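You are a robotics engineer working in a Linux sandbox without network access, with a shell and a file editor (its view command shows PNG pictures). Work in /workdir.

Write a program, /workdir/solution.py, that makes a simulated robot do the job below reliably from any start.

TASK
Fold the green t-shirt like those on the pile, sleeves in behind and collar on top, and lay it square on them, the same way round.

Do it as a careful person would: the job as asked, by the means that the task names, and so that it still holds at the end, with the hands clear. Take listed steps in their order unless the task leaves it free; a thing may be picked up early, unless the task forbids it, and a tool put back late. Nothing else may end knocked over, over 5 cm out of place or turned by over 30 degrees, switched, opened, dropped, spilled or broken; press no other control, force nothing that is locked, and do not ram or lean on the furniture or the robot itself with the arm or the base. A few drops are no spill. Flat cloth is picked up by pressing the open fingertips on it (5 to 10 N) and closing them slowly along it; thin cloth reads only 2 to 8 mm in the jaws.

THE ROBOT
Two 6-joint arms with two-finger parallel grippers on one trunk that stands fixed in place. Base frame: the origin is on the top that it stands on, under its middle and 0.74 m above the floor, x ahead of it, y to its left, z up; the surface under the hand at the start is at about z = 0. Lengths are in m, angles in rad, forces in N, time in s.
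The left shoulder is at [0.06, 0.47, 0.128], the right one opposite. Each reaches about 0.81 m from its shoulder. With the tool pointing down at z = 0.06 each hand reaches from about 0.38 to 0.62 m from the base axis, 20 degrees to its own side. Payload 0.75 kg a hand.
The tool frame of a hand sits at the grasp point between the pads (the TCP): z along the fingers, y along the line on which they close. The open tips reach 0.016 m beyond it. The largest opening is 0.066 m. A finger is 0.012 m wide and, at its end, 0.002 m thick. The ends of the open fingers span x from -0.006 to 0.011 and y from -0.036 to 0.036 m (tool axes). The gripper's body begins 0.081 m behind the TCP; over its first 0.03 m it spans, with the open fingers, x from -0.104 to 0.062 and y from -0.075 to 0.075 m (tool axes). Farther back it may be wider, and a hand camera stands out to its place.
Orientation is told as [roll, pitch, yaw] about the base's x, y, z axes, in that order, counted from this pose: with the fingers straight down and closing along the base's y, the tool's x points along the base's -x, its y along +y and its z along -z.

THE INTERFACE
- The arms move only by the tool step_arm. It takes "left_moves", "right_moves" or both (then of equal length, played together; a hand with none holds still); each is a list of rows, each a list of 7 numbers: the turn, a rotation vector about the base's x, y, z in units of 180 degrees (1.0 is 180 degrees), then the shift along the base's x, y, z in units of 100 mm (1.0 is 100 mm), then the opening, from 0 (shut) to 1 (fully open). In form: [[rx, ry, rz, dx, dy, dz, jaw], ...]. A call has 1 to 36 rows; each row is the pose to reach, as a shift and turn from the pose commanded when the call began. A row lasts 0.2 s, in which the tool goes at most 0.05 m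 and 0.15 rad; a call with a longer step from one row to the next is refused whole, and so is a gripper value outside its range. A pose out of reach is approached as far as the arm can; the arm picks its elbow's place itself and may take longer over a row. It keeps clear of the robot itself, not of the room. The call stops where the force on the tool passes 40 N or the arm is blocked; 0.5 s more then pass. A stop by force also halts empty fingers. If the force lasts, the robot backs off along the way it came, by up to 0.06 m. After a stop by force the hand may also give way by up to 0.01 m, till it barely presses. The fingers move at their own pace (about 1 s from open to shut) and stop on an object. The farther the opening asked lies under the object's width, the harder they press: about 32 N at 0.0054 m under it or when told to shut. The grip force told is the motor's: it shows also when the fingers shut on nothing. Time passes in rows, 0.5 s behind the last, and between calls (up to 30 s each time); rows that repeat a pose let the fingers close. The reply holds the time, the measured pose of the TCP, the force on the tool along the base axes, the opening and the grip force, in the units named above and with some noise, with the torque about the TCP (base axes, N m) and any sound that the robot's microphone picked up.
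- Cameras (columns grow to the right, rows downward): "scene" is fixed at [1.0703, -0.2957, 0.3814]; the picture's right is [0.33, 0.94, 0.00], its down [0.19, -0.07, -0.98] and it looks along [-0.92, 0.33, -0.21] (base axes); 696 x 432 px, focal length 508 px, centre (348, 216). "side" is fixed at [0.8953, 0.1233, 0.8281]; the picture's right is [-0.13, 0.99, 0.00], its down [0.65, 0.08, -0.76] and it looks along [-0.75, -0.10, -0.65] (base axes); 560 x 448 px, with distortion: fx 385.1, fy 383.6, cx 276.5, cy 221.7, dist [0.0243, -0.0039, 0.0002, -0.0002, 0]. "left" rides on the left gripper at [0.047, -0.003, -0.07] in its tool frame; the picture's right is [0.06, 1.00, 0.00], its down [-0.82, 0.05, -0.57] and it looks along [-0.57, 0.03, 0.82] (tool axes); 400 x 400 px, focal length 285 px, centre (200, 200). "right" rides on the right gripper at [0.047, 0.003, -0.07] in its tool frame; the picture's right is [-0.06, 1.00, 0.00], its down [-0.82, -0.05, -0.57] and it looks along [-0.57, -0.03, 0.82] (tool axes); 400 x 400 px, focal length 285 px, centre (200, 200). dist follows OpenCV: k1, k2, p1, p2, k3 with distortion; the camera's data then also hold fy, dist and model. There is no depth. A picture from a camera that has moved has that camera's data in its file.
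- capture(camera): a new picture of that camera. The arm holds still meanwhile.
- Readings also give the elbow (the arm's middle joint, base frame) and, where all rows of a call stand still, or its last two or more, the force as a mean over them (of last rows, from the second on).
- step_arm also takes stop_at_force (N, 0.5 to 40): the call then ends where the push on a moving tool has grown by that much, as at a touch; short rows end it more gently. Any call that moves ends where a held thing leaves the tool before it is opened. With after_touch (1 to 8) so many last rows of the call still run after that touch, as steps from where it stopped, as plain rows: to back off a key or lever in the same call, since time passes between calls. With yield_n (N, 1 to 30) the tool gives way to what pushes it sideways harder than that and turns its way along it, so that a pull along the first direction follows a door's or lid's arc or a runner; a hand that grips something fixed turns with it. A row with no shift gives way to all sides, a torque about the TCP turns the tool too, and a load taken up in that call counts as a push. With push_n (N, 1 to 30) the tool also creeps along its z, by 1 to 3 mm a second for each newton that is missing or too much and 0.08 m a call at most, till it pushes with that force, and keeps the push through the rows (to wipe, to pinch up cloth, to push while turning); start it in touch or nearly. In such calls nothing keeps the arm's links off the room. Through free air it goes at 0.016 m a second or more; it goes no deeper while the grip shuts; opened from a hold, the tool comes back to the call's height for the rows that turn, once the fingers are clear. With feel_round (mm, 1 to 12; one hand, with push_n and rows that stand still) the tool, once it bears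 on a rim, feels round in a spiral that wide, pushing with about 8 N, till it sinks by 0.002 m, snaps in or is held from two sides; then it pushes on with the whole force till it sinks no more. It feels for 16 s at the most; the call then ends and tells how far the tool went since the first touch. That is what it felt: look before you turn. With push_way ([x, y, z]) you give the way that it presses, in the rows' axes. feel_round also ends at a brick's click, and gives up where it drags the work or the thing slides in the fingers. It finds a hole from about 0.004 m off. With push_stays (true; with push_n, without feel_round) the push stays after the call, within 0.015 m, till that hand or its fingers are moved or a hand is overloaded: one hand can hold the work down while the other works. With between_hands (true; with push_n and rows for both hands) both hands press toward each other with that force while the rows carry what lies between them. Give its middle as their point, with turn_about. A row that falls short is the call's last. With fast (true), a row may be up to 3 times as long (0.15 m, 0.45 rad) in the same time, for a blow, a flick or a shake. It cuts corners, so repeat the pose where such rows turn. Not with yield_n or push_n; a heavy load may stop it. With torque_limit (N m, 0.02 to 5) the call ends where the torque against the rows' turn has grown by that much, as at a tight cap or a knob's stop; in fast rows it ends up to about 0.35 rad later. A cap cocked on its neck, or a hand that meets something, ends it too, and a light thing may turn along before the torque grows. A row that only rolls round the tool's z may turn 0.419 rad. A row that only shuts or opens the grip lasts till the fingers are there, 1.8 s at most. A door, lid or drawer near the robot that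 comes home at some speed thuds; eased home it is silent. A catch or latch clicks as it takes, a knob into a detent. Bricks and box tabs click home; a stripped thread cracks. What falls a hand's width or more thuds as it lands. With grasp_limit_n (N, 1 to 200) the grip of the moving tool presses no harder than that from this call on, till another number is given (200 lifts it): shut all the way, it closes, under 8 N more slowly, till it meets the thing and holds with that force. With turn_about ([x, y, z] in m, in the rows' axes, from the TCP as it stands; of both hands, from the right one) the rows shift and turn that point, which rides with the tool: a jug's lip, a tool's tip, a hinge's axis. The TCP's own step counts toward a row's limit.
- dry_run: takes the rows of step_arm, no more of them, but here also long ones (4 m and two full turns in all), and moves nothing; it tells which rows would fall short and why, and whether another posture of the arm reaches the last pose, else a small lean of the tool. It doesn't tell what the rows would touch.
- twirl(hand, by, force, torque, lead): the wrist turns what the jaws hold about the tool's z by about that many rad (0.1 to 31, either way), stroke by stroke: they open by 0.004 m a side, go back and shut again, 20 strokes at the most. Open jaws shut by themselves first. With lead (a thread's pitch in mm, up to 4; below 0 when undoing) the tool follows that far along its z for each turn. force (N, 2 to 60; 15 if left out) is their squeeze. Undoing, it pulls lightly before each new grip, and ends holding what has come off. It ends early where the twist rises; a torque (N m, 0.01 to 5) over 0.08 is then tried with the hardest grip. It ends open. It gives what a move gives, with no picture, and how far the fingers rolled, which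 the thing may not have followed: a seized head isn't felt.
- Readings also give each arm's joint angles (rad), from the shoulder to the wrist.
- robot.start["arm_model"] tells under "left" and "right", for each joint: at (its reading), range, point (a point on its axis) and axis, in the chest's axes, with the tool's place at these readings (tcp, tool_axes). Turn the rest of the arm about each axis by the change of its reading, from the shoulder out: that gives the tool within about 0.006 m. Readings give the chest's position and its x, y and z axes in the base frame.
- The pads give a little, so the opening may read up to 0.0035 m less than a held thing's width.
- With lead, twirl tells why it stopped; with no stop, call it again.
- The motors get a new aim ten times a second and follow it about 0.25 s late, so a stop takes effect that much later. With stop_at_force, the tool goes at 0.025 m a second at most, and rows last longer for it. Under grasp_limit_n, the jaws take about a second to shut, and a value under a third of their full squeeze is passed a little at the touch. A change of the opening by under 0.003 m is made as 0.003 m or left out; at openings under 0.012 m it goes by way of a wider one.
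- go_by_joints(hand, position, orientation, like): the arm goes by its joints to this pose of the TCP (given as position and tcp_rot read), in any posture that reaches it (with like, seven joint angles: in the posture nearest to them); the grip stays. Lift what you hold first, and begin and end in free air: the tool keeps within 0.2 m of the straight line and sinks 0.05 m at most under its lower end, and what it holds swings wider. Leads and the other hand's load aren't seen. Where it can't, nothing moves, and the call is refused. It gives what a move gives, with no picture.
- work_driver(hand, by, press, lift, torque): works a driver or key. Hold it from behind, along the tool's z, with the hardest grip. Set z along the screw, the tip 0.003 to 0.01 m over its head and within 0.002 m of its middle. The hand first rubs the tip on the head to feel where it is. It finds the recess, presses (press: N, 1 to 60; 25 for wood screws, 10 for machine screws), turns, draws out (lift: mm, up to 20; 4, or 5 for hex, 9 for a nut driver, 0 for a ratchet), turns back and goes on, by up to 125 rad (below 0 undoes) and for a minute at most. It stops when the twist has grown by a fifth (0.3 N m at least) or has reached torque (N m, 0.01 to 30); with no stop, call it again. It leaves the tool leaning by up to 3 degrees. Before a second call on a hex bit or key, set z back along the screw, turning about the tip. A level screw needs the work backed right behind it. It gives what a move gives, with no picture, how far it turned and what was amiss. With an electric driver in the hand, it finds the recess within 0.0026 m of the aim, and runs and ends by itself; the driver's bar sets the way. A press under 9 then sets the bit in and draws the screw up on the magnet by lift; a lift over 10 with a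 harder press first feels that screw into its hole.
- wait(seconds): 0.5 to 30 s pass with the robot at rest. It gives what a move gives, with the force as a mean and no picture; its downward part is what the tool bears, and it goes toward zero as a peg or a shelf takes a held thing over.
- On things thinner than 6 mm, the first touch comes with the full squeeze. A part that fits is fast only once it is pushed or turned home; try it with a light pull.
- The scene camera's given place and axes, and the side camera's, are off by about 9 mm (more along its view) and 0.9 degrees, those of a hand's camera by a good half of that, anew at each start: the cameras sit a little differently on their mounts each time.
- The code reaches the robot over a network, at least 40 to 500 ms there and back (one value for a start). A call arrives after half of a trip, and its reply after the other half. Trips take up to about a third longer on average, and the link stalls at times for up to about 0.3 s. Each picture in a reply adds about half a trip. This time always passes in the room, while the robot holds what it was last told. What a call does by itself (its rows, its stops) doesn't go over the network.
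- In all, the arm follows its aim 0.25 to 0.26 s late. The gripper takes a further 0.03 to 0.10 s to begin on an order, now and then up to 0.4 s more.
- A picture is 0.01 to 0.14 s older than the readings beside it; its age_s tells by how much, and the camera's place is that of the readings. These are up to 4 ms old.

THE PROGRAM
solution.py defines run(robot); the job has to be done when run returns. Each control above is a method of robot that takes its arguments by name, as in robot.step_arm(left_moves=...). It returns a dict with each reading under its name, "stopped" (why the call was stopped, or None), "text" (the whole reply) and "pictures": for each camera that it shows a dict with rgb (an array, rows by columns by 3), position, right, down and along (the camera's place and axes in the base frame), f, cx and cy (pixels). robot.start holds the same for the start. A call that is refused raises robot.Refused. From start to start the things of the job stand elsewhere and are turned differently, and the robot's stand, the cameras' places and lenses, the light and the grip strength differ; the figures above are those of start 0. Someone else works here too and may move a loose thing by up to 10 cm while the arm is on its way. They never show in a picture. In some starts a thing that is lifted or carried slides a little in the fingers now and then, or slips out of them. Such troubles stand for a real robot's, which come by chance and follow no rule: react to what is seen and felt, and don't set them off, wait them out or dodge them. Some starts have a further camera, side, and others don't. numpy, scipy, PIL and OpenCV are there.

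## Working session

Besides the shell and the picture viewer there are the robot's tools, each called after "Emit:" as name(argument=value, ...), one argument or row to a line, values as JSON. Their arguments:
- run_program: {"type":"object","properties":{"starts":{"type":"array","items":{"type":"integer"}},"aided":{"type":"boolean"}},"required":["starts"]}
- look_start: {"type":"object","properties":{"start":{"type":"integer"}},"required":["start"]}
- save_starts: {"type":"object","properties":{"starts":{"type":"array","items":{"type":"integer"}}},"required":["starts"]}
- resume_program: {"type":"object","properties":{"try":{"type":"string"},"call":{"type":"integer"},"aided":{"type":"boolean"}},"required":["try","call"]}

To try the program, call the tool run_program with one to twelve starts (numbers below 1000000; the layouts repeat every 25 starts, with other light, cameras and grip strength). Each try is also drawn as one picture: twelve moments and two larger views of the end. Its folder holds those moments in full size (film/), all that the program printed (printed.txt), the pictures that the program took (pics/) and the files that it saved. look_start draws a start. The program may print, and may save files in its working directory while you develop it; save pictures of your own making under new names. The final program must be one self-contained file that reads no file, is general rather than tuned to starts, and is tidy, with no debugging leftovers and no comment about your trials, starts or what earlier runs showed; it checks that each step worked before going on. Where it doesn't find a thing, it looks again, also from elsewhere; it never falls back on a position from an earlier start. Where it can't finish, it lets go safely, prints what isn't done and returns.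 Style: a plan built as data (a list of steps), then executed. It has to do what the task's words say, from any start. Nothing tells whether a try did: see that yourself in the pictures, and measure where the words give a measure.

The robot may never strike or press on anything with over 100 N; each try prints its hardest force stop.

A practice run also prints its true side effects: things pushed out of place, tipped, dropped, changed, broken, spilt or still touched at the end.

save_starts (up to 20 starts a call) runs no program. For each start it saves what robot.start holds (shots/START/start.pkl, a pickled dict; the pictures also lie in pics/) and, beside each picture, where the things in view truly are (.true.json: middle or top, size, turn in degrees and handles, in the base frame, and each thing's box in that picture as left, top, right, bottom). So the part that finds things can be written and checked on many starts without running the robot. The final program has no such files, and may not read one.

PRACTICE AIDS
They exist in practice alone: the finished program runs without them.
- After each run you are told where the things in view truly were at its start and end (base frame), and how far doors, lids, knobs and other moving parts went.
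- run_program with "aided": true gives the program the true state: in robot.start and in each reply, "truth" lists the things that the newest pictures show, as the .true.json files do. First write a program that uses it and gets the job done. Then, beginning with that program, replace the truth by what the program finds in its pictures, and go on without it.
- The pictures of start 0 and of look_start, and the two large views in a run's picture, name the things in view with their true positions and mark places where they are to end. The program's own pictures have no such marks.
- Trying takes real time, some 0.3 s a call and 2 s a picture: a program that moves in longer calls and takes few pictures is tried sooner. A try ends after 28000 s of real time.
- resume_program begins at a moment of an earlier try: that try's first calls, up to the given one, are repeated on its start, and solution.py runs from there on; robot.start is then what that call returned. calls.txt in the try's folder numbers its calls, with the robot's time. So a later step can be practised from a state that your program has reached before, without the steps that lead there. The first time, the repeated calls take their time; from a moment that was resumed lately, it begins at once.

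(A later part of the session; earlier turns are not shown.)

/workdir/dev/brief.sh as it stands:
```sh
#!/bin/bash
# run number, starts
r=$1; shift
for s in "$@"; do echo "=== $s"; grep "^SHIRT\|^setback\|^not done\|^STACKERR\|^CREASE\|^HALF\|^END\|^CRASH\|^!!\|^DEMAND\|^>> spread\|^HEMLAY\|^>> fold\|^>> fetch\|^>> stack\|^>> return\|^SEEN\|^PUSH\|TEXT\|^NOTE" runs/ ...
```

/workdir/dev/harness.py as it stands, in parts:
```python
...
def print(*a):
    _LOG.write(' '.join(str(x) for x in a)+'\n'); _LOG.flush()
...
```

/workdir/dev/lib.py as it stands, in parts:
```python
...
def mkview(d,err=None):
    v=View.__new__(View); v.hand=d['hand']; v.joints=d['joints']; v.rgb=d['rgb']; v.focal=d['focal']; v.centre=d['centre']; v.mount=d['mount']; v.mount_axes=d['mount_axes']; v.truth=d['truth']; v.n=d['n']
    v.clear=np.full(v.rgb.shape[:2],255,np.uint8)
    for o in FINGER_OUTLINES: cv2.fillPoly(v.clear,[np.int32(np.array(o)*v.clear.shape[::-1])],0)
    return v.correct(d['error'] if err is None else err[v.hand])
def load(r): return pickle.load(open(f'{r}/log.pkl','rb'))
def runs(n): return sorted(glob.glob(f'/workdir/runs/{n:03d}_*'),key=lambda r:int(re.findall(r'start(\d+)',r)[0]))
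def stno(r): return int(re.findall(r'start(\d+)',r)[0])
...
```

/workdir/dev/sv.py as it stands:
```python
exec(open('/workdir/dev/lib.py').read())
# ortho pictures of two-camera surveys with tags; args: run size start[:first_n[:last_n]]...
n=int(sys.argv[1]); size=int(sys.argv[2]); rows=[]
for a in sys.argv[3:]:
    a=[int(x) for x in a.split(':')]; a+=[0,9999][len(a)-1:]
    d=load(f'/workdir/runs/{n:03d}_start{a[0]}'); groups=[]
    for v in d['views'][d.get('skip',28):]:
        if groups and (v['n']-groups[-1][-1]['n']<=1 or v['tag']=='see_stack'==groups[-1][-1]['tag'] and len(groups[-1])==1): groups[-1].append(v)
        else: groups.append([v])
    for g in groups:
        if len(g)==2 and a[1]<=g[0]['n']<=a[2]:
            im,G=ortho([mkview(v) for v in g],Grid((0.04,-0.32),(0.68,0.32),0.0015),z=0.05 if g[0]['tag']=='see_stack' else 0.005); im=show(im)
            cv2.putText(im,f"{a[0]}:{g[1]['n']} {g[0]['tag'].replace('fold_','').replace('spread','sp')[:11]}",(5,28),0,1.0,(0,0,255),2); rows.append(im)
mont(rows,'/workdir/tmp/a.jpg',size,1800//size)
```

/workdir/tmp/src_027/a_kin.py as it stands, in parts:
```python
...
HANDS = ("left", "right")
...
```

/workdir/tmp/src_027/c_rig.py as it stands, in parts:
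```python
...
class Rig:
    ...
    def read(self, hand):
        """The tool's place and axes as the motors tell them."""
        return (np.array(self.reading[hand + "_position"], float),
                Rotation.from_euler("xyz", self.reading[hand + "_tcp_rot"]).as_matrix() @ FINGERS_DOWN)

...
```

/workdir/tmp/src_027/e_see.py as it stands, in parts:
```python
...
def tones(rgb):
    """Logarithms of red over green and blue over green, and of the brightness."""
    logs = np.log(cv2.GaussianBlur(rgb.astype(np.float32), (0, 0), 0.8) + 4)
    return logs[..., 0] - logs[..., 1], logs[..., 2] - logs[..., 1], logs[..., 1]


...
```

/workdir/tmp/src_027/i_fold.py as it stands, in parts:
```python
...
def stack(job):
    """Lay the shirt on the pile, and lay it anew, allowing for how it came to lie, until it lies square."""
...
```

View /workdir/tmp/a.jpg

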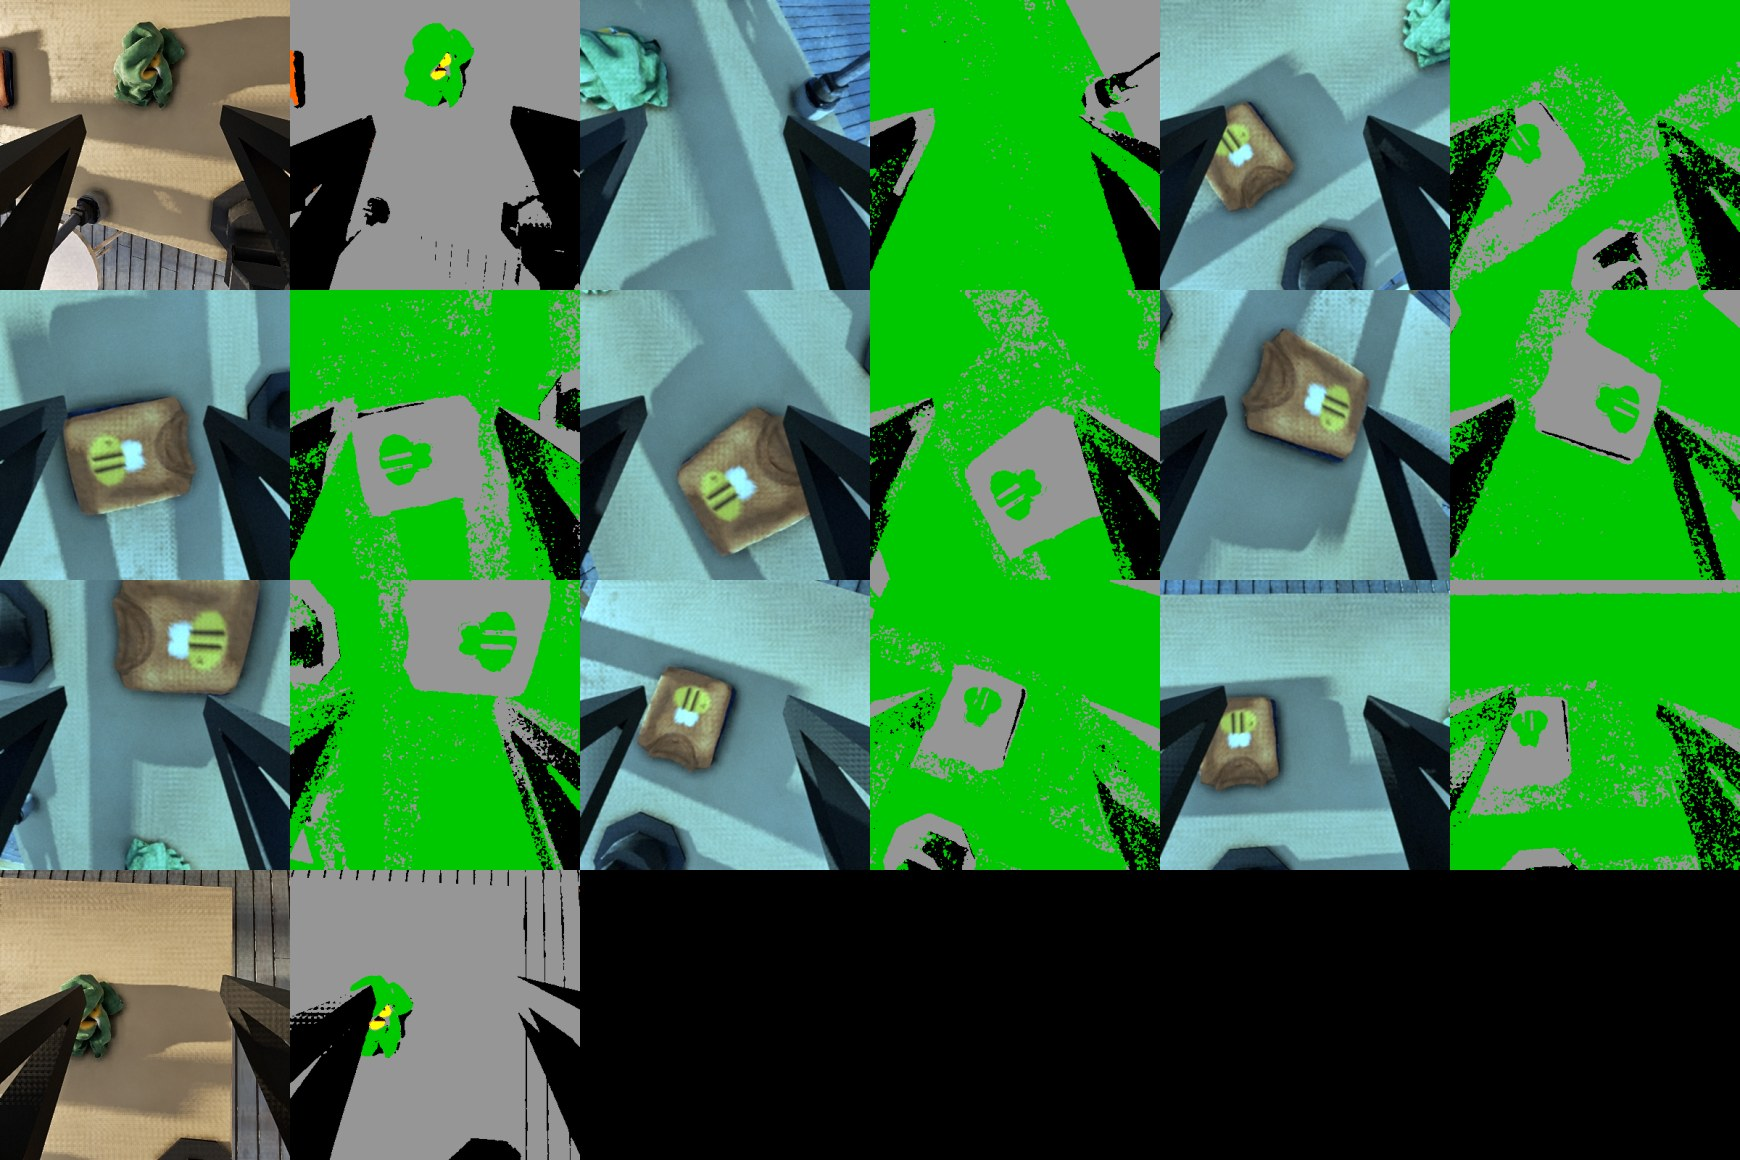

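```bash
cd /workdir && cat > dev/t38.py <<'E'
exec(open('/workdir/dev/lib.py').read())
def two(v):
    t=np.stack(tones(v.rgb),-1)[::4,::4][v.clear[::4,::4]>0]; t=t[t[:,2]>np.percentile(t[:,2],30)]
    m=np.median(t,0); return np.median(t[np.abs(t-m)[:,:2].max(1)<0.15],0)
def old(v):
    r,b,l=tones(v.rgb); warm = (r > -0.05) & (r < 0.33) & (b < -0.08) & (b > -0.55) & (l > 4.2)
    return np.array([np.median(t[warm]) if warm.sum()>2000 else u for t,u in ((r,.12),(b,-.25),(l,5.1))])
for r in (26,27):
  for d in runs(r):
    V=[mkview(v) for v in load(d)['views']]
    for h in HANDS:
        A=np.array([two(v) for v in V if v.hand==h]); B=np.array([old(v) for v in V if v.hand==h])
        print(stno(d),h[0],len(A),'tour',np.median(A[:14],0),'range',A.min(0),A.max(0),'| old',np.median(B,0),B.min(0),B.max(0))
E
python dev/t38.py
```

```text
100 l 47 tour [ 0.116 -0.236  5.09 ] range [ 0.101 -0.254  4.972] [ 0.126 -0.225  5.205] | old [ 0.118 -0.241  5.078] [ 0.105 -0.253  4.962] [ 0.124 -0.227  5.17 ]
100 r 25 tour [ 0.157 -0.272  5.177] range [ 0.147 -0.283  5.077] [ 0.164 -0.256  5.257] | old [ 0.156 -0.265  5.172] [ 0.148 -0.281  5.071] [ 0.162 -0.259  5.256]
102 l 25 tour [ 0.112 -0.223  5.179] range [ 0.1   -0.24   5.062] [ 0.121 -0.201  5.305] | old [ 0.111 -0.22   5.16 ] [ 0.105 -0.239  5.057] [ 0.119 -0.21   5.281]
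102 r 33 tour [ 0.151 -0.248  5.183] range [ 0.03  -0.265  5.018] [0.169 0.001 5.255] | old [ 0.157 -0.253  5.138] [ 0.148 -0.268  5.002] [ 0.167 -0.238  5.24 ]
103 l 51 tour [ 0.147 -0.294  4.908] range [ 0.143 -0.31   4.801] [ 0.157 -0.278  4.986] | old [ 0.144 -0.289  4.885] [ 0.138 -0.303  4.789] [ 0.15  -0.272  4.963]
103 r 26 tour [ 0.153 -0.273  4.941] range [ 0.145 -0.302  4.832] [ 0.165 -0.257  5.009] | old [ 0.152 -0.262  4.86 ] [ 0.139 -0.292  4.809] [ 0.159 -0.241  4.936]
104 l 44 tour [ 0.12  -0.297  5.101] range [ 0.116 -0.32   4.985] [ 0.131 -0.281  5.23 ] | old [ 0.123 -0.3    5.074] [ 0.116 -0.31   4.96 ] [ 0.13  -0.282  5.179]
104 r 23 tour [ 0.119 -0.294  5.041] range [ 0.108 -0.301  4.913] [ 0.129 -0.274  5.167] | old [ 0.116 -0.289  5.032] [ 0.109 -0.298  4.9  ] [ 0.126 -0.274  5.15 ]
106 l 30 tour [ 0.029 -0.143  5.115] range [ 0.023 -0.153  4.952] [ 0.031 -0.129  5.212] | old [ 0.03  -0.146  5.093] [ 0.025 -0.153  4.946] [ 0.031 -0.134  5.212]
106 r 21 tour [ 0.062 -0.16   5.047] range [-0.087 -0.167  4.462] [0.064 0.109 5.135] | old [ 0.061 -0.158  5.048] [ 0.06  -0.172  4.962] [ 0.068 -0.154  5.123]
107 l 29 tour [ 0.073 -0.169  5.148] range [ 0.067 -0.18   5.027] [ 0.081 -0.158  5.268] | old [ 0.073 -0.169  5.155] [ 0.07  -0.182  5.015] [ 0.082 -0.162  5.24 ]
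107 r 46 tour [ 0.068 -0.165  5.123] range [-0.073 -0.182  4.923] [0.079 0.086 5.202] | old [ 0.069 -0.169  5.1  ] [ 0.061 -0.183  4.927] [ 0.079 -0.156  5.19 ]
109 l 41 tour [ 0.096 -0.165  5.043] range [ 0.082 -0.185  4.934] [ 0.108 -0.138  5.144] | old [ 0.096 -0.168  5.035] [ 0.086 -0.183  4.935] [ 0.106 -0.143  5.133]
109 r 22 tour [ 0.055 -0.176  5.065] range [-0.063 -0.191  4.552] [0.063 0.032 5.145] | old [ 0.054 -0.175  5.039] [ 0.05  -0.19   4.951] [ 0.062 -0.166  5.145]
111 l 49 tour [ 0.101 -0.249  5.195] range [ 0.091 -0.262  4.938] [ 0.115 -0.231  5.342] | old [ 0.102 -0.245  5.159] [ 0.092 -0.259  4.837] [ 0.113 -0.225  5.313]
111 r 25 tour [ 0.008 -0.195  5.309] range [ 0.004 -0.216  5.126] [ 0.016 -0.184  5.411] | old [ 0.012 -0.202  5.201] [ 0.007 -0.212  5.096] [ 0.018 -0.187  5.338]
113 l 19 tour [ 0.04  -0.132  5.156] range [ 0.005 -0.151  5.073] [ 0.043 -0.001  5.277] | old [ 0.041 -0.137  5.151] [ 0.039 -0.156  5.066] [ 0.044 -0.13   5.274]
113 r 32 tour [ 0.028 -0.137  5.258] range [-0.073 -0.148  5.189] [0.031 0.052 5.37 ] | old [ 0.029 -0.139  5.239] [ 0.025 -0.152  5.15 ] [ 0.033 -0.123  5.355]
114 l 28 tour [ 0.027 -0.153  5.018] range [ 0.023 -0.171  4.916] [ 0.034 -0.145  5.195] | old [ 0.025 -0.149  5.006] [ 0.023 -0.168  4.885] [ 0.034 -0.146  5.181]
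114 r 75 tour [ 0.035 -0.158  5.021] range [-0.13  -0.172  4.83 ] [0.041 0.117 5.152] | old [ 0.035 -0.16   4.976] [ 0.03  -0.171  4.799] [ 0.041 -0.148  5.126]
115 l 26 tour [ 0.055 -0.233  5.221] range [-0.064 -0.254  5.039] [ 0.066 -0.003  5.269] | old [ 0.054 -0.226  5.116] [ 0.048 -0.249  4.988] [ 0.064 -0.209  5.265]
115 r 39 tour [ 0.06  -0.245  5.148] range [-0.053 -0.257  4.984] [ 0.071 -0.009  5.292] | old [ 0.054 -0.227  5.115] [ 0.049 -0.248  4.925] [ 0.063 -0.21   5.243]
118 l 24 tour [ 0.112 -0.282  4.93 ] range [ 0.1   -0.316  4.675] [ 0.123 -0.261  5.179] | old [ 0.105 -0.273  4.816] [ 0.1   -0.31   4.637] [ 0.121 -0.258  5.009]
118 r 47 tour [ 0.111 -0.297  4.939] range [-0.013 -0.321  4.634] [ 0.122 -0.059  5.216] | old [ 0.108 -0.296  4.894] [ 0.093 -0.31   4.601] [ 0.119 -0.265  5.174]
126 l 36 tour [ 0.087 -0.264  4.998] range [ 0.074 -0.275  4.838] [ 0.092 -0.229  5.095] | old [ 0.085 -0.253  4.964] [ 0.073 -0.267  4.801] [ 0.089 -0.223  5.049]
126 r 26 tour [ 0.098 -0.267  5.043] range [ 0.084 -0.281  4.96 ] [ 0.106 -0.227  5.155] | old [ 0.094 -0.251  4.997] [ 0.086 -0.271  4.912] [ 0.101 -0.233  5.09 ]
127 l 34 tour [ 0.146 -0.315  5.259] range [ 0.133 -0.333  5.191] [ 0.151 -0.276  5.394] | old [ 0.141 -0.293  5.232] [ 0.135 -0.323  5.164] [ 0.15  -0.272  5.368]
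127 r 43 tour [ 0.139 -0.309  5.156] range [ 0.134 -0.331  5.035] [ 0.147 -0.291  5.238] | old [ 0.142 -0.308  5.15 ] [ 0.134 -0.324  5.028] [ 0.147 -0.284  5.232]
129 l 33 tour [-0.341  0.014  5.212] range [-0.348 -0.01   5.021] [-0.332  0.061  5.342] | old [ 0.09  -0.25   4.868] [ 0.042 -0.265  4.586] [ 0.12  -0.207  5.1  ]
129 r 33 tour [ 0.122 -0.244  5.054] range [ 0.116 -0.277  4.728] [ 0.135 -0.217  5.183] | old [ 0.124 -0.235  4.925] [ 0.116 -0.267  4.706] [ 0.13  -0.215  5.071]
130 l 57 tour [ 0.128 -0.25   4.916] range [ 0.121 -0.283  4.817] [ 0.14  -0.226  5.047] | old [ 0.132 -0.252  4.908] [ 0.121 -0.273  4.813] [ 0.136 -0.227  5.018]
130 r 30 tour [ 0.128 -0.269  5.047] range [ 0.117 -0.293  4.854] [ 0.139 -0.245  5.139] | old [ 0.129 -0.269  5.002] [ 0.118 -0.28   4.881] [ 0.136 -0.242  5.099]
131 l 60 tour [ 0.152 -0.289  4.995] range [ 0.135 -0.305  4.827] [ 0.161 -0.26   5.111] | old [ 0.154 -0.291  4.963] [ 0.136 -0.301  4.833] [ 0.158 -0.261  5.113]
131 r 26 tour [ 0.113 -0.264  4.983] range [-0.026 -0.275  4.238] [0.119 0.008 5.126] | old [ 0.112 -0.261  4.961] [ 0.109 -0.277  4.871] [ 0.119 -0.252  5.121]
132 l 34 tour [ 0.126 -0.287  5.082] range [ 0.105 -0.303  4.993] [ 0.133 -0.251  5.215] | old [ 0.12  -0.273  5.069] [ 0.109 -0.302  4.98 ] [ 0.133 -0.254  5.196]
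132 r 51 tour [ 0.086 -0.248  4.996] range [-0.016 -0.269  4.82 ] [ 0.102 -0.015  5.169] | old [ 0.089 -0.254  4.98 ] [ 0.079 -0.268  4.812] [ 0.102 -0.233  5.129]
133 l 33 tour [ 0.105 -0.241  5.021] range [ 0.098 -0.263  4.914] [ 0.109 -0.23   5.11 ] | old [ 0.106 -0.25   5.008] [ 0.098 -0.258  4.897] [ 0.108 -0.231  5.096]
133 r 34 tour [ 0.063 -0.197  5.119] range [ 0.052 -0.212  5.039] [ 0.071 -0.167  5.209] | old [ 0.064 -0.188  5.091] [ 0.053 -0.211  5.03 ] [ 0.07  -0.165  5.187]
135 l 40 tour [ 0.06  -0.199  4.846] range [ 0.048 -0.215  4.706] [ 0.066 -0.185  5.05 ] | old [ 0.06  -0.199  4.83 ] [ 0.05  -0.215  4.708] [ 0.069 -0.185  4.985]
135 r 29 tour [ 0.107 -0.241  4.921] range [ 0.083 -0.264  4.765] [ 0.118 -0.221  5.251] | old [ 0.104 -0.227  4.873] [ 0.089 -0.262  4.764] [ 0.117 -0.221  5.108]
138 l 20 tour [ 0.093 -0.202  5.039] range [-0.011 -0.219  4.951] [0.103 0.01  5.11 ] | old [ 0.097 -0.206  5.016] [ 0.091 -0.222  4.944] [ 0.103 -0.199  5.098]
138 r 29 tour [ 0.109 -0.216  5.113] range [-0.013 -0.234  4.978] [0.124 0.037 5.208] | old [ 0.11  -0.215  5.105] [ 0.1   -0.231  4.94 ] [ 0.122 -0.2    5.194]
141 l 21 tour [ 0.137 -0.233  5.112] range [ 0.125 -0.244  4.96 ] [ 0.15  -0.214  5.236] | old [ 0.134 -0.224  5.066] [ 0.13  -0.239  4.852] [ 0.156 -0.217  5.162]
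141 r 29 tour [ 0.108 -0.201  5.177] range [ 0.02  -0.211  5.111] [ 0.126 -0.009  5.282] | old [ 0.112 -0.198  5.137] [ 0.106 -0.207  5.035] [ 0.129 -0.182  5.262]
142 l 37 tour [ 0.067 -0.223  5.221] range [ 0.063 -0.241  5.127] [ 0.075 -0.211  5.306] | old [ 0.071 -0.231  5.202] [ 0.064 -0.236  5.111] [ 0.074 -0.212  5.3  ]
142 r 26 tour [ 0.072 -0.218  5.149] range [ 0.064 -0.232  5.111] [ 0.081 -0.199  5.292] | old [ 0.072 -0.217  5.176] [ 0.065 -0.229  5.108] [ 0.08  -0.201  5.285]
144 l 24 tour [ 0.023 -0.141  5.24 ] range [ 0.017 -0.155  5.094] [ 0.028 -0.124  5.417] | old [ 0.023 -0.141  5.204] [ 0.019 -0.154  5.082] [ 0.028 -0.129  5.348]
144 r 30 tour [ 0.004 -0.099  5.183] range [-0.034 -0.114  5.045] [0.011 0.028 5.294] | old [ 0.006 -0.105  5.168] [ 0.003 -0.114  5.046] [ 0.011 -0.094  5.286]
```

```bash
cd /workdir && dev/brief.sh 27 133 126 142 | cut -c1-150 | grep -v "^PUSH\|^SEEN"; python dev/sv.py 27 255 133 127:0:220
```

```text
=== 133
SHIRT #46 t=68.4 area 0.030 bee 0.0000 misfit 0.364 L 0.125 up -2.54 edges [0.114 0.117 0.    0.    0.    0.   ] open False face 0
>> spread_by_ends 2 0.036
SHIRT #84 t=151.6 area 0.068 bee 0.0030 misfit 0.105 L 0.206 up -2.78 edges [0.144 0.162 0.    0.128 0.    0.   ] open False face -1
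HEMLAY (0.145, array([1., 0.])) True
SHIRT #95 t=183.4 area 0.056 bee 0.0000 misfit 0.214 L 0.195 up -2.66 edges [0.114 0.217 0.108 0.093 0.    0.   ] open False face 0
>> spread_by_ends 2 0.036
SHIRT #133 t=266.3 area 0.074 bee 0.0000 misfit 0.112 L 0.301 up 2.11 edges [0.082 0.099 0.158 0.132 0.134 0.105] open False face 0
HEMLAY (0.145, array([1., 0.])) True
SHIRT #144 t=295.9 area 0.109 bee 0.0028 misfit 0.103 L 0.396 up -2.80 edges [0.123 0.229 0.135 0.162 0.133 0.158] open False face 1
      TEXT ['stopped in row 22 (left hand): the held thing left the tool; the commanded pose is now the measured one']
!! lay_by_hem Trouble('stopped in row 22 (left hand): the held thing left the tool; the commanded pose is now the measured one')
SHIRT #155 t=324.4 area 0.075 bee 0.0000 misfit 0.199 L 0.303 up -2.60 edges [0.18  0.055 0.163 0.102 0.126 0.089] open False face 0
>> spread_by_ends 1 0.018
SHIRT #184 t=386.7 area 0.088 bee 0.0000 misfit 0.177 L 0.341 up 2.03 edges [0.065 0.175 0.125 0.174 0.148 0.149] open False face -1
>> spread_again
SHIRT #199 t=421.2 area 0.102 bee 0.0000 misfit 0.055 L 0.307 up -2.98 edges [0.121 0.202 0.146 0.171 0.038 0.145] open False face 0
HEMLAY (0.145, array([1., 0.])) True
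SHIRT #210 t=449.5 area 0.102 bee 0.0000 misfit 0.092 L 0.374 up 2.69 edges [0.19  0.098 0.147 0.137 0.151 0.153] open False face -1
HEMLAY (0.145, array([1., 0.])) True
SHIRT #221 t=476.9 area 0.103 bee 0.0026 misfit 0.125 L 0.377 up 0.10 edges [0.102 0.182 0.192 0.134 0.185 0.121] open False face 1
HEMLAY (0.145, array([1., 0.])) False
SHIRT #233 t=506.8 area 0.111 bee 0.0031 misfit 0.110 L 0.387 up 2.76 edges [0.228 0.154 0.141 0.139 0.137 0.144] open True face 1
      TEXT ['stopped in row 13 (right hand): the held thing left the tool; the commanded pose is now the measured one']
!! lay_by_hem Trouble('stopped in row 13 (right hand): the held thing left the tool; the commanded pose is now the measured one')
SHIRT #244 t=534.2 area 0.031 bee 0.0000 misfit 0.247 L 0.143 up 0.57 edges [0.12  0.134 0.    0.    0.    0.   ] open False face 0
>> spread_by_ends 2 0.036
SHIRT #283 t=617.5 area 0.104 bee 0.0000 misfit 0.172 L 0.303 up 2.72 edges [0.277 0.104 0.251 0.14  0.152 0.113] open False face 0
>> spread_again
SHIRT #300 t=656.5 area 0.094 bee 0.0000 misfit 0.052 L 0.269 up 3.03 edges [0.175 0.133 0.156 0.141 0.    0.   ] open False face 0
      TEXT ['stopped in row 23 (right hand): the force on the tool passed its limit at 40 N (the readings are from after the stop); the commanded pose
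HEMLAY (0.145, array([1., 0.])) True
SHIRT #312 t=690.4 area 0.101 bee 0.0000 misfit 0.107 L 0.389 up -0.02 edges [0.092 0.224 0.107 0.16  0.125 0.15 ] open False face -1
HEMLAY (0.59, array([-1., -0.])) True
SHIRT #323 t=717.3 area 0.103 bee 0.0035 misfit 0.098 L 0.331 up -3.04 edges [0.198 0.166 0.152 0.133 0.137 0.139] open False face 1
HEMLAY (0.59, array([-1., -0.])) False
setback in 'lay the shirt flat, face up': the time is up
not done: lay the shirt flat, face up
not done: fold its lower half behind
not done: fold its sides and sleeves behind
not done: slide the pile between the arms
not done: lay the shirt on the pile
not done: slide the pile back to its place
not done: take the hands clear
END 747.4 3745.442000389099
=== 126
SHIRT #46 t=67.4 area 0.030 bee 0.0011 misfit 0.393 L 0.145 up -2.01 edges [0.077 0.134 0.    0.    0.    0.   ] open False face -1
>> spread_by_ends 2 0.036
SHIRT #87 t=150.6 area 0.097 bee 0.0000 misfit 0.044 L 0.294 up -2.94 edges [0.12  0.284 0.143 0.173 0.    0.142] open False face 0
      TEXT ["left hand out of reach, approached as far as the arm can: row 1 (row 1: the arm can't take that pose from this posture; short by 0.0 m an
HEMLAY (0.145, array([1., 0.])) True
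SHIRT #98 t=183.0 area 0.101 bee 0.0000 misfit 0.138 L 0.387 up 0.00 edges [0.089 0.225 0.103 0.161 0.113 0.153] open False face -1
      TEXT ['left hand out of reach, approached as far as the arm can: row 1 (row 1: the arm is stretched; short by 0.0 m and 0.052 rad)']
HEMLAY (0.59, array([-1., -0.])) True
SHIRT #109 t=210.7 area 0.115 bee 0.0036 misfit 0.036 L 0.366 up -3.07 edges [0.17  0.173 0.161 0.148 0.15  0.145] open True face 1
>> fold_in_half
SHIRT #109 t=210.7 area 0.115 bee 0.0036 misfit 0.036 L 0.366 up -3.07 edges [0.17  0.173 0.161 0.148 0.15  0.145] open True face 1
CREASE gaps 0.0042 0.003 width 0.297 spin -0.05 
>> fold_sides
SHIRT #120 t=240.8 area 0.083 bee 0.0037 misfit 0.110 L 0.247 up -3.13 edges [0.193 0.207 0.159 0.163 0.    0.   ] open False face 1
HALF L 0.254 [ 0.177 -0.05  -3.129] edges [0.158 0.164 0.201 0.207] top [-0.02  -0.022] bee [-0.151  0.008]
DEMAND failed: the shirt is not folded at the right length
!! fold_sides Trouble('the shirt is not folded at the right length')
setback in 'fold its sides and sleeves behind': the shirt is not folded at the right length
SHIRT #120 t=240.8 area 0.084 bee 0.0037 misfit 0.114 L 0.249 up -3.13 edges [0.195 0.207 0.16  0.166 0.    0.   ] open False face 1
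HEMLAY (0.59, array([-1., -0.])) False
SHIRT #132 t=271.9 area 0.081 bee 0.0038 misfit 0.173 L 0.236 up -0.56 edges [0.181 0.18  0.156 0.088 0.    0.   ] open False face 1
>> spread_by_ends 1 0.018
SHIRT #163 t=337.9 area 0.111 bee 0.0000 misfit 0.061 L 0.342 up 3.01 edges [0.214 0.218 0.14  0.164 0.151 0.156] open False face -1
      TEXT ["left hand out of reach, approached as far as the arm can: row 1 (row 1: the arm can't take that pose from this posture; short by 0.0 m an
HEMLAY (0.145, array([1., 0.])) True
SHIRT #174 t=366.2 area 0.107 bee 0.0000 misfit 0.048 L 0.373 up 0.01 edges [0.152 0.178 0.146 0.155 0.14  0.148] open True face -1
HEMLAY (0.59, array([-1., -0.])) True
SHIRT #185 t=392.3 area 0.107 bee 0.0035 misfit 0.099 L 0.336 up -3.08 edges [0.15  0.196 0.129 0.165 0.146 0.15 ] open False face 1
HEMLAY (0.59, array([-1., -0.])) False
SHIRT #197 t=422.2 area 0.129 bee 0.0034 misfit 0.053 L 0.411 up 3.12 edges [0.183 0.179 0.154 0.154 0.16  0.154] open True face 1
>> fold_in_half
SHIRT #197 t=422.2 area 0.129 bee 0.0034 misfit 0.053 L 0.411 up 3.12 edges [0.183 0.179 0.154 0.154 0.16  0.154] open True face 1
CREASE gaps 0.0034 0.004 width 0.286 spin 0.02 
>> fold_sides
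SHIRT #208 t=452.1 area 0.074 bee 0.0036 misfit 0.143 L 0.223 up 3.12 edges [0.183 0.199 0.157 0.157 0.    0.   ] open False face 1
HALF L 0.228 [ 0.203 -0.036  3.12 ] edges [0.156 0.16  0.19  0.202] top [-0.019 -0.019] bee [-0.154  0.002]
CREASE gaps 0.0038 0.0048 width 0.159 spin 1.54 
>> fetch_pile
>> stack
CREASE gaps 0.0062 0.0044 width 0.166 spin -1.48 
STACKERR True 0.014 [ 4.  4. -3. 13.  8.  8. -6.  3.] bee [-0.037  0.001] beyond 0.014
STACKERR True 0.022 [ 3.  2. -6. 11. -1.  7. -7.  3.] bee [-0.037  0.001] beyond 0.012
>> return_pile
END 581.2 3179.4140663146973
=== 142
SHIRT #46 t=57.8 area 0.031 bee 0.0000 misfit 0.331 L 0.136 up -2.56 edges [0.088 0.15  0.    0.    0.    0.   ] open False face 0
>> spread_by_ends 2 0.036
SHIRT #83 t=136.9 area 0.063 bee 0.0027 misfit 0.160 L 0.199 up -3.01 edges [0.178 0.125 0.    0.    0.    0.   ] open False face -1
>> spread_by_ends 1 0.018
SHIRT #112 t=198.2 area 0.070 bee 0.0009 misfit 0.318 L 0.129 up -2.63 edges [0.149 0.133 0.051 0.    0.    0.   ] open False face -1
>> spread_again
SHIRT #126 t=227.1 area 0.081 bee 0.0001 misfit 0.216 L 0.377 up -1.81 edges [0.123 0.092 0.116 0.109 0.124 0.121] open False face -1
>> spread_again
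SHIRT #141 t=259.4 area 0.055 bee 0.0000 misfit 0.233 L 0.180 up -2.44 edges [0.146 0.139 0.    0.141 0.    0.   ] open False face 0
>> spread_by_ends 1 0.018
SHIRT #171 t=321.7 area 0.075 bee 0.0010 misfit 0.194 L 0.285 up 2.02 edges [0.058 0.136 0.127 0.156 0.162 0.083] open False face 1
>> spread_again
SHIRT #186 t=353.6 area 0.099 bee 0.0000 misfit 0.047 L 0.294 up 3.10 edges [0.157 0.146 0.156 0.153 0.    0.042] open False face 0
HEMLAY (0.145, array([1., 0.])) True
SHIRT #197 t=378.6 area 0.107 bee 0.0030 misfit 0.114 L 0.365 up 0.03 edges [0.179 0.18  0.151 0.134 0.147 0.124] open False face 1
HEMLAY (0.145, array([1., 0.])) False
SHIRT #209 t=405.6 area 0.122 bee 0.0032 misfit 0.047 L 0.384 up 0.02 edges [0.225 0.183 0.155 0.149 0.153 0.143] open True face 1
>> fold_in_half
SHIRT #209 t=405.6 area 0.122 bee 0.0032 misfit 0.047 L 0.384 up 0.02 edges [0.225 0.183 0.155 0.149 0.153 0.143] open True face 1
CREASE gaps 0.0038 0.0038 width 0.280 spin -0.02 
>> fold_sides
SHIRT #220 t=433.4 area 0.072 bee 0.0033 misfit 0.171 L 0.210 up 0.03 edges [0.207 0.189 0.08  0.124 0.    0.   ] open False face 1
HALF L 0.220 [0.406 0.046 0.03 ] edges [0.162 0.157 0.211 0.196] top [-0.018 -0.015] bee [-0.147  0.005]
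CREASE gaps 0.0061 0.0058 width 0.159 spin -1.66 
>> fetch_pile
>> stack
CREASE gaps 0.0061 0.0049 width 0.161 spin -1.55 
STACKERR True 0.014 [-7. -7. -6.  6. -0. -0. -5.  6.] bee [-0.041  0.001] beyond 0.007
STACKERR True 0.022 [ -2. -11.  -8.   5.   1.   2.  -4.   6.] bee [-0.04  -0.001] beyond 0.006
>> return_pile
END 571.2 3385.3676557540894
```

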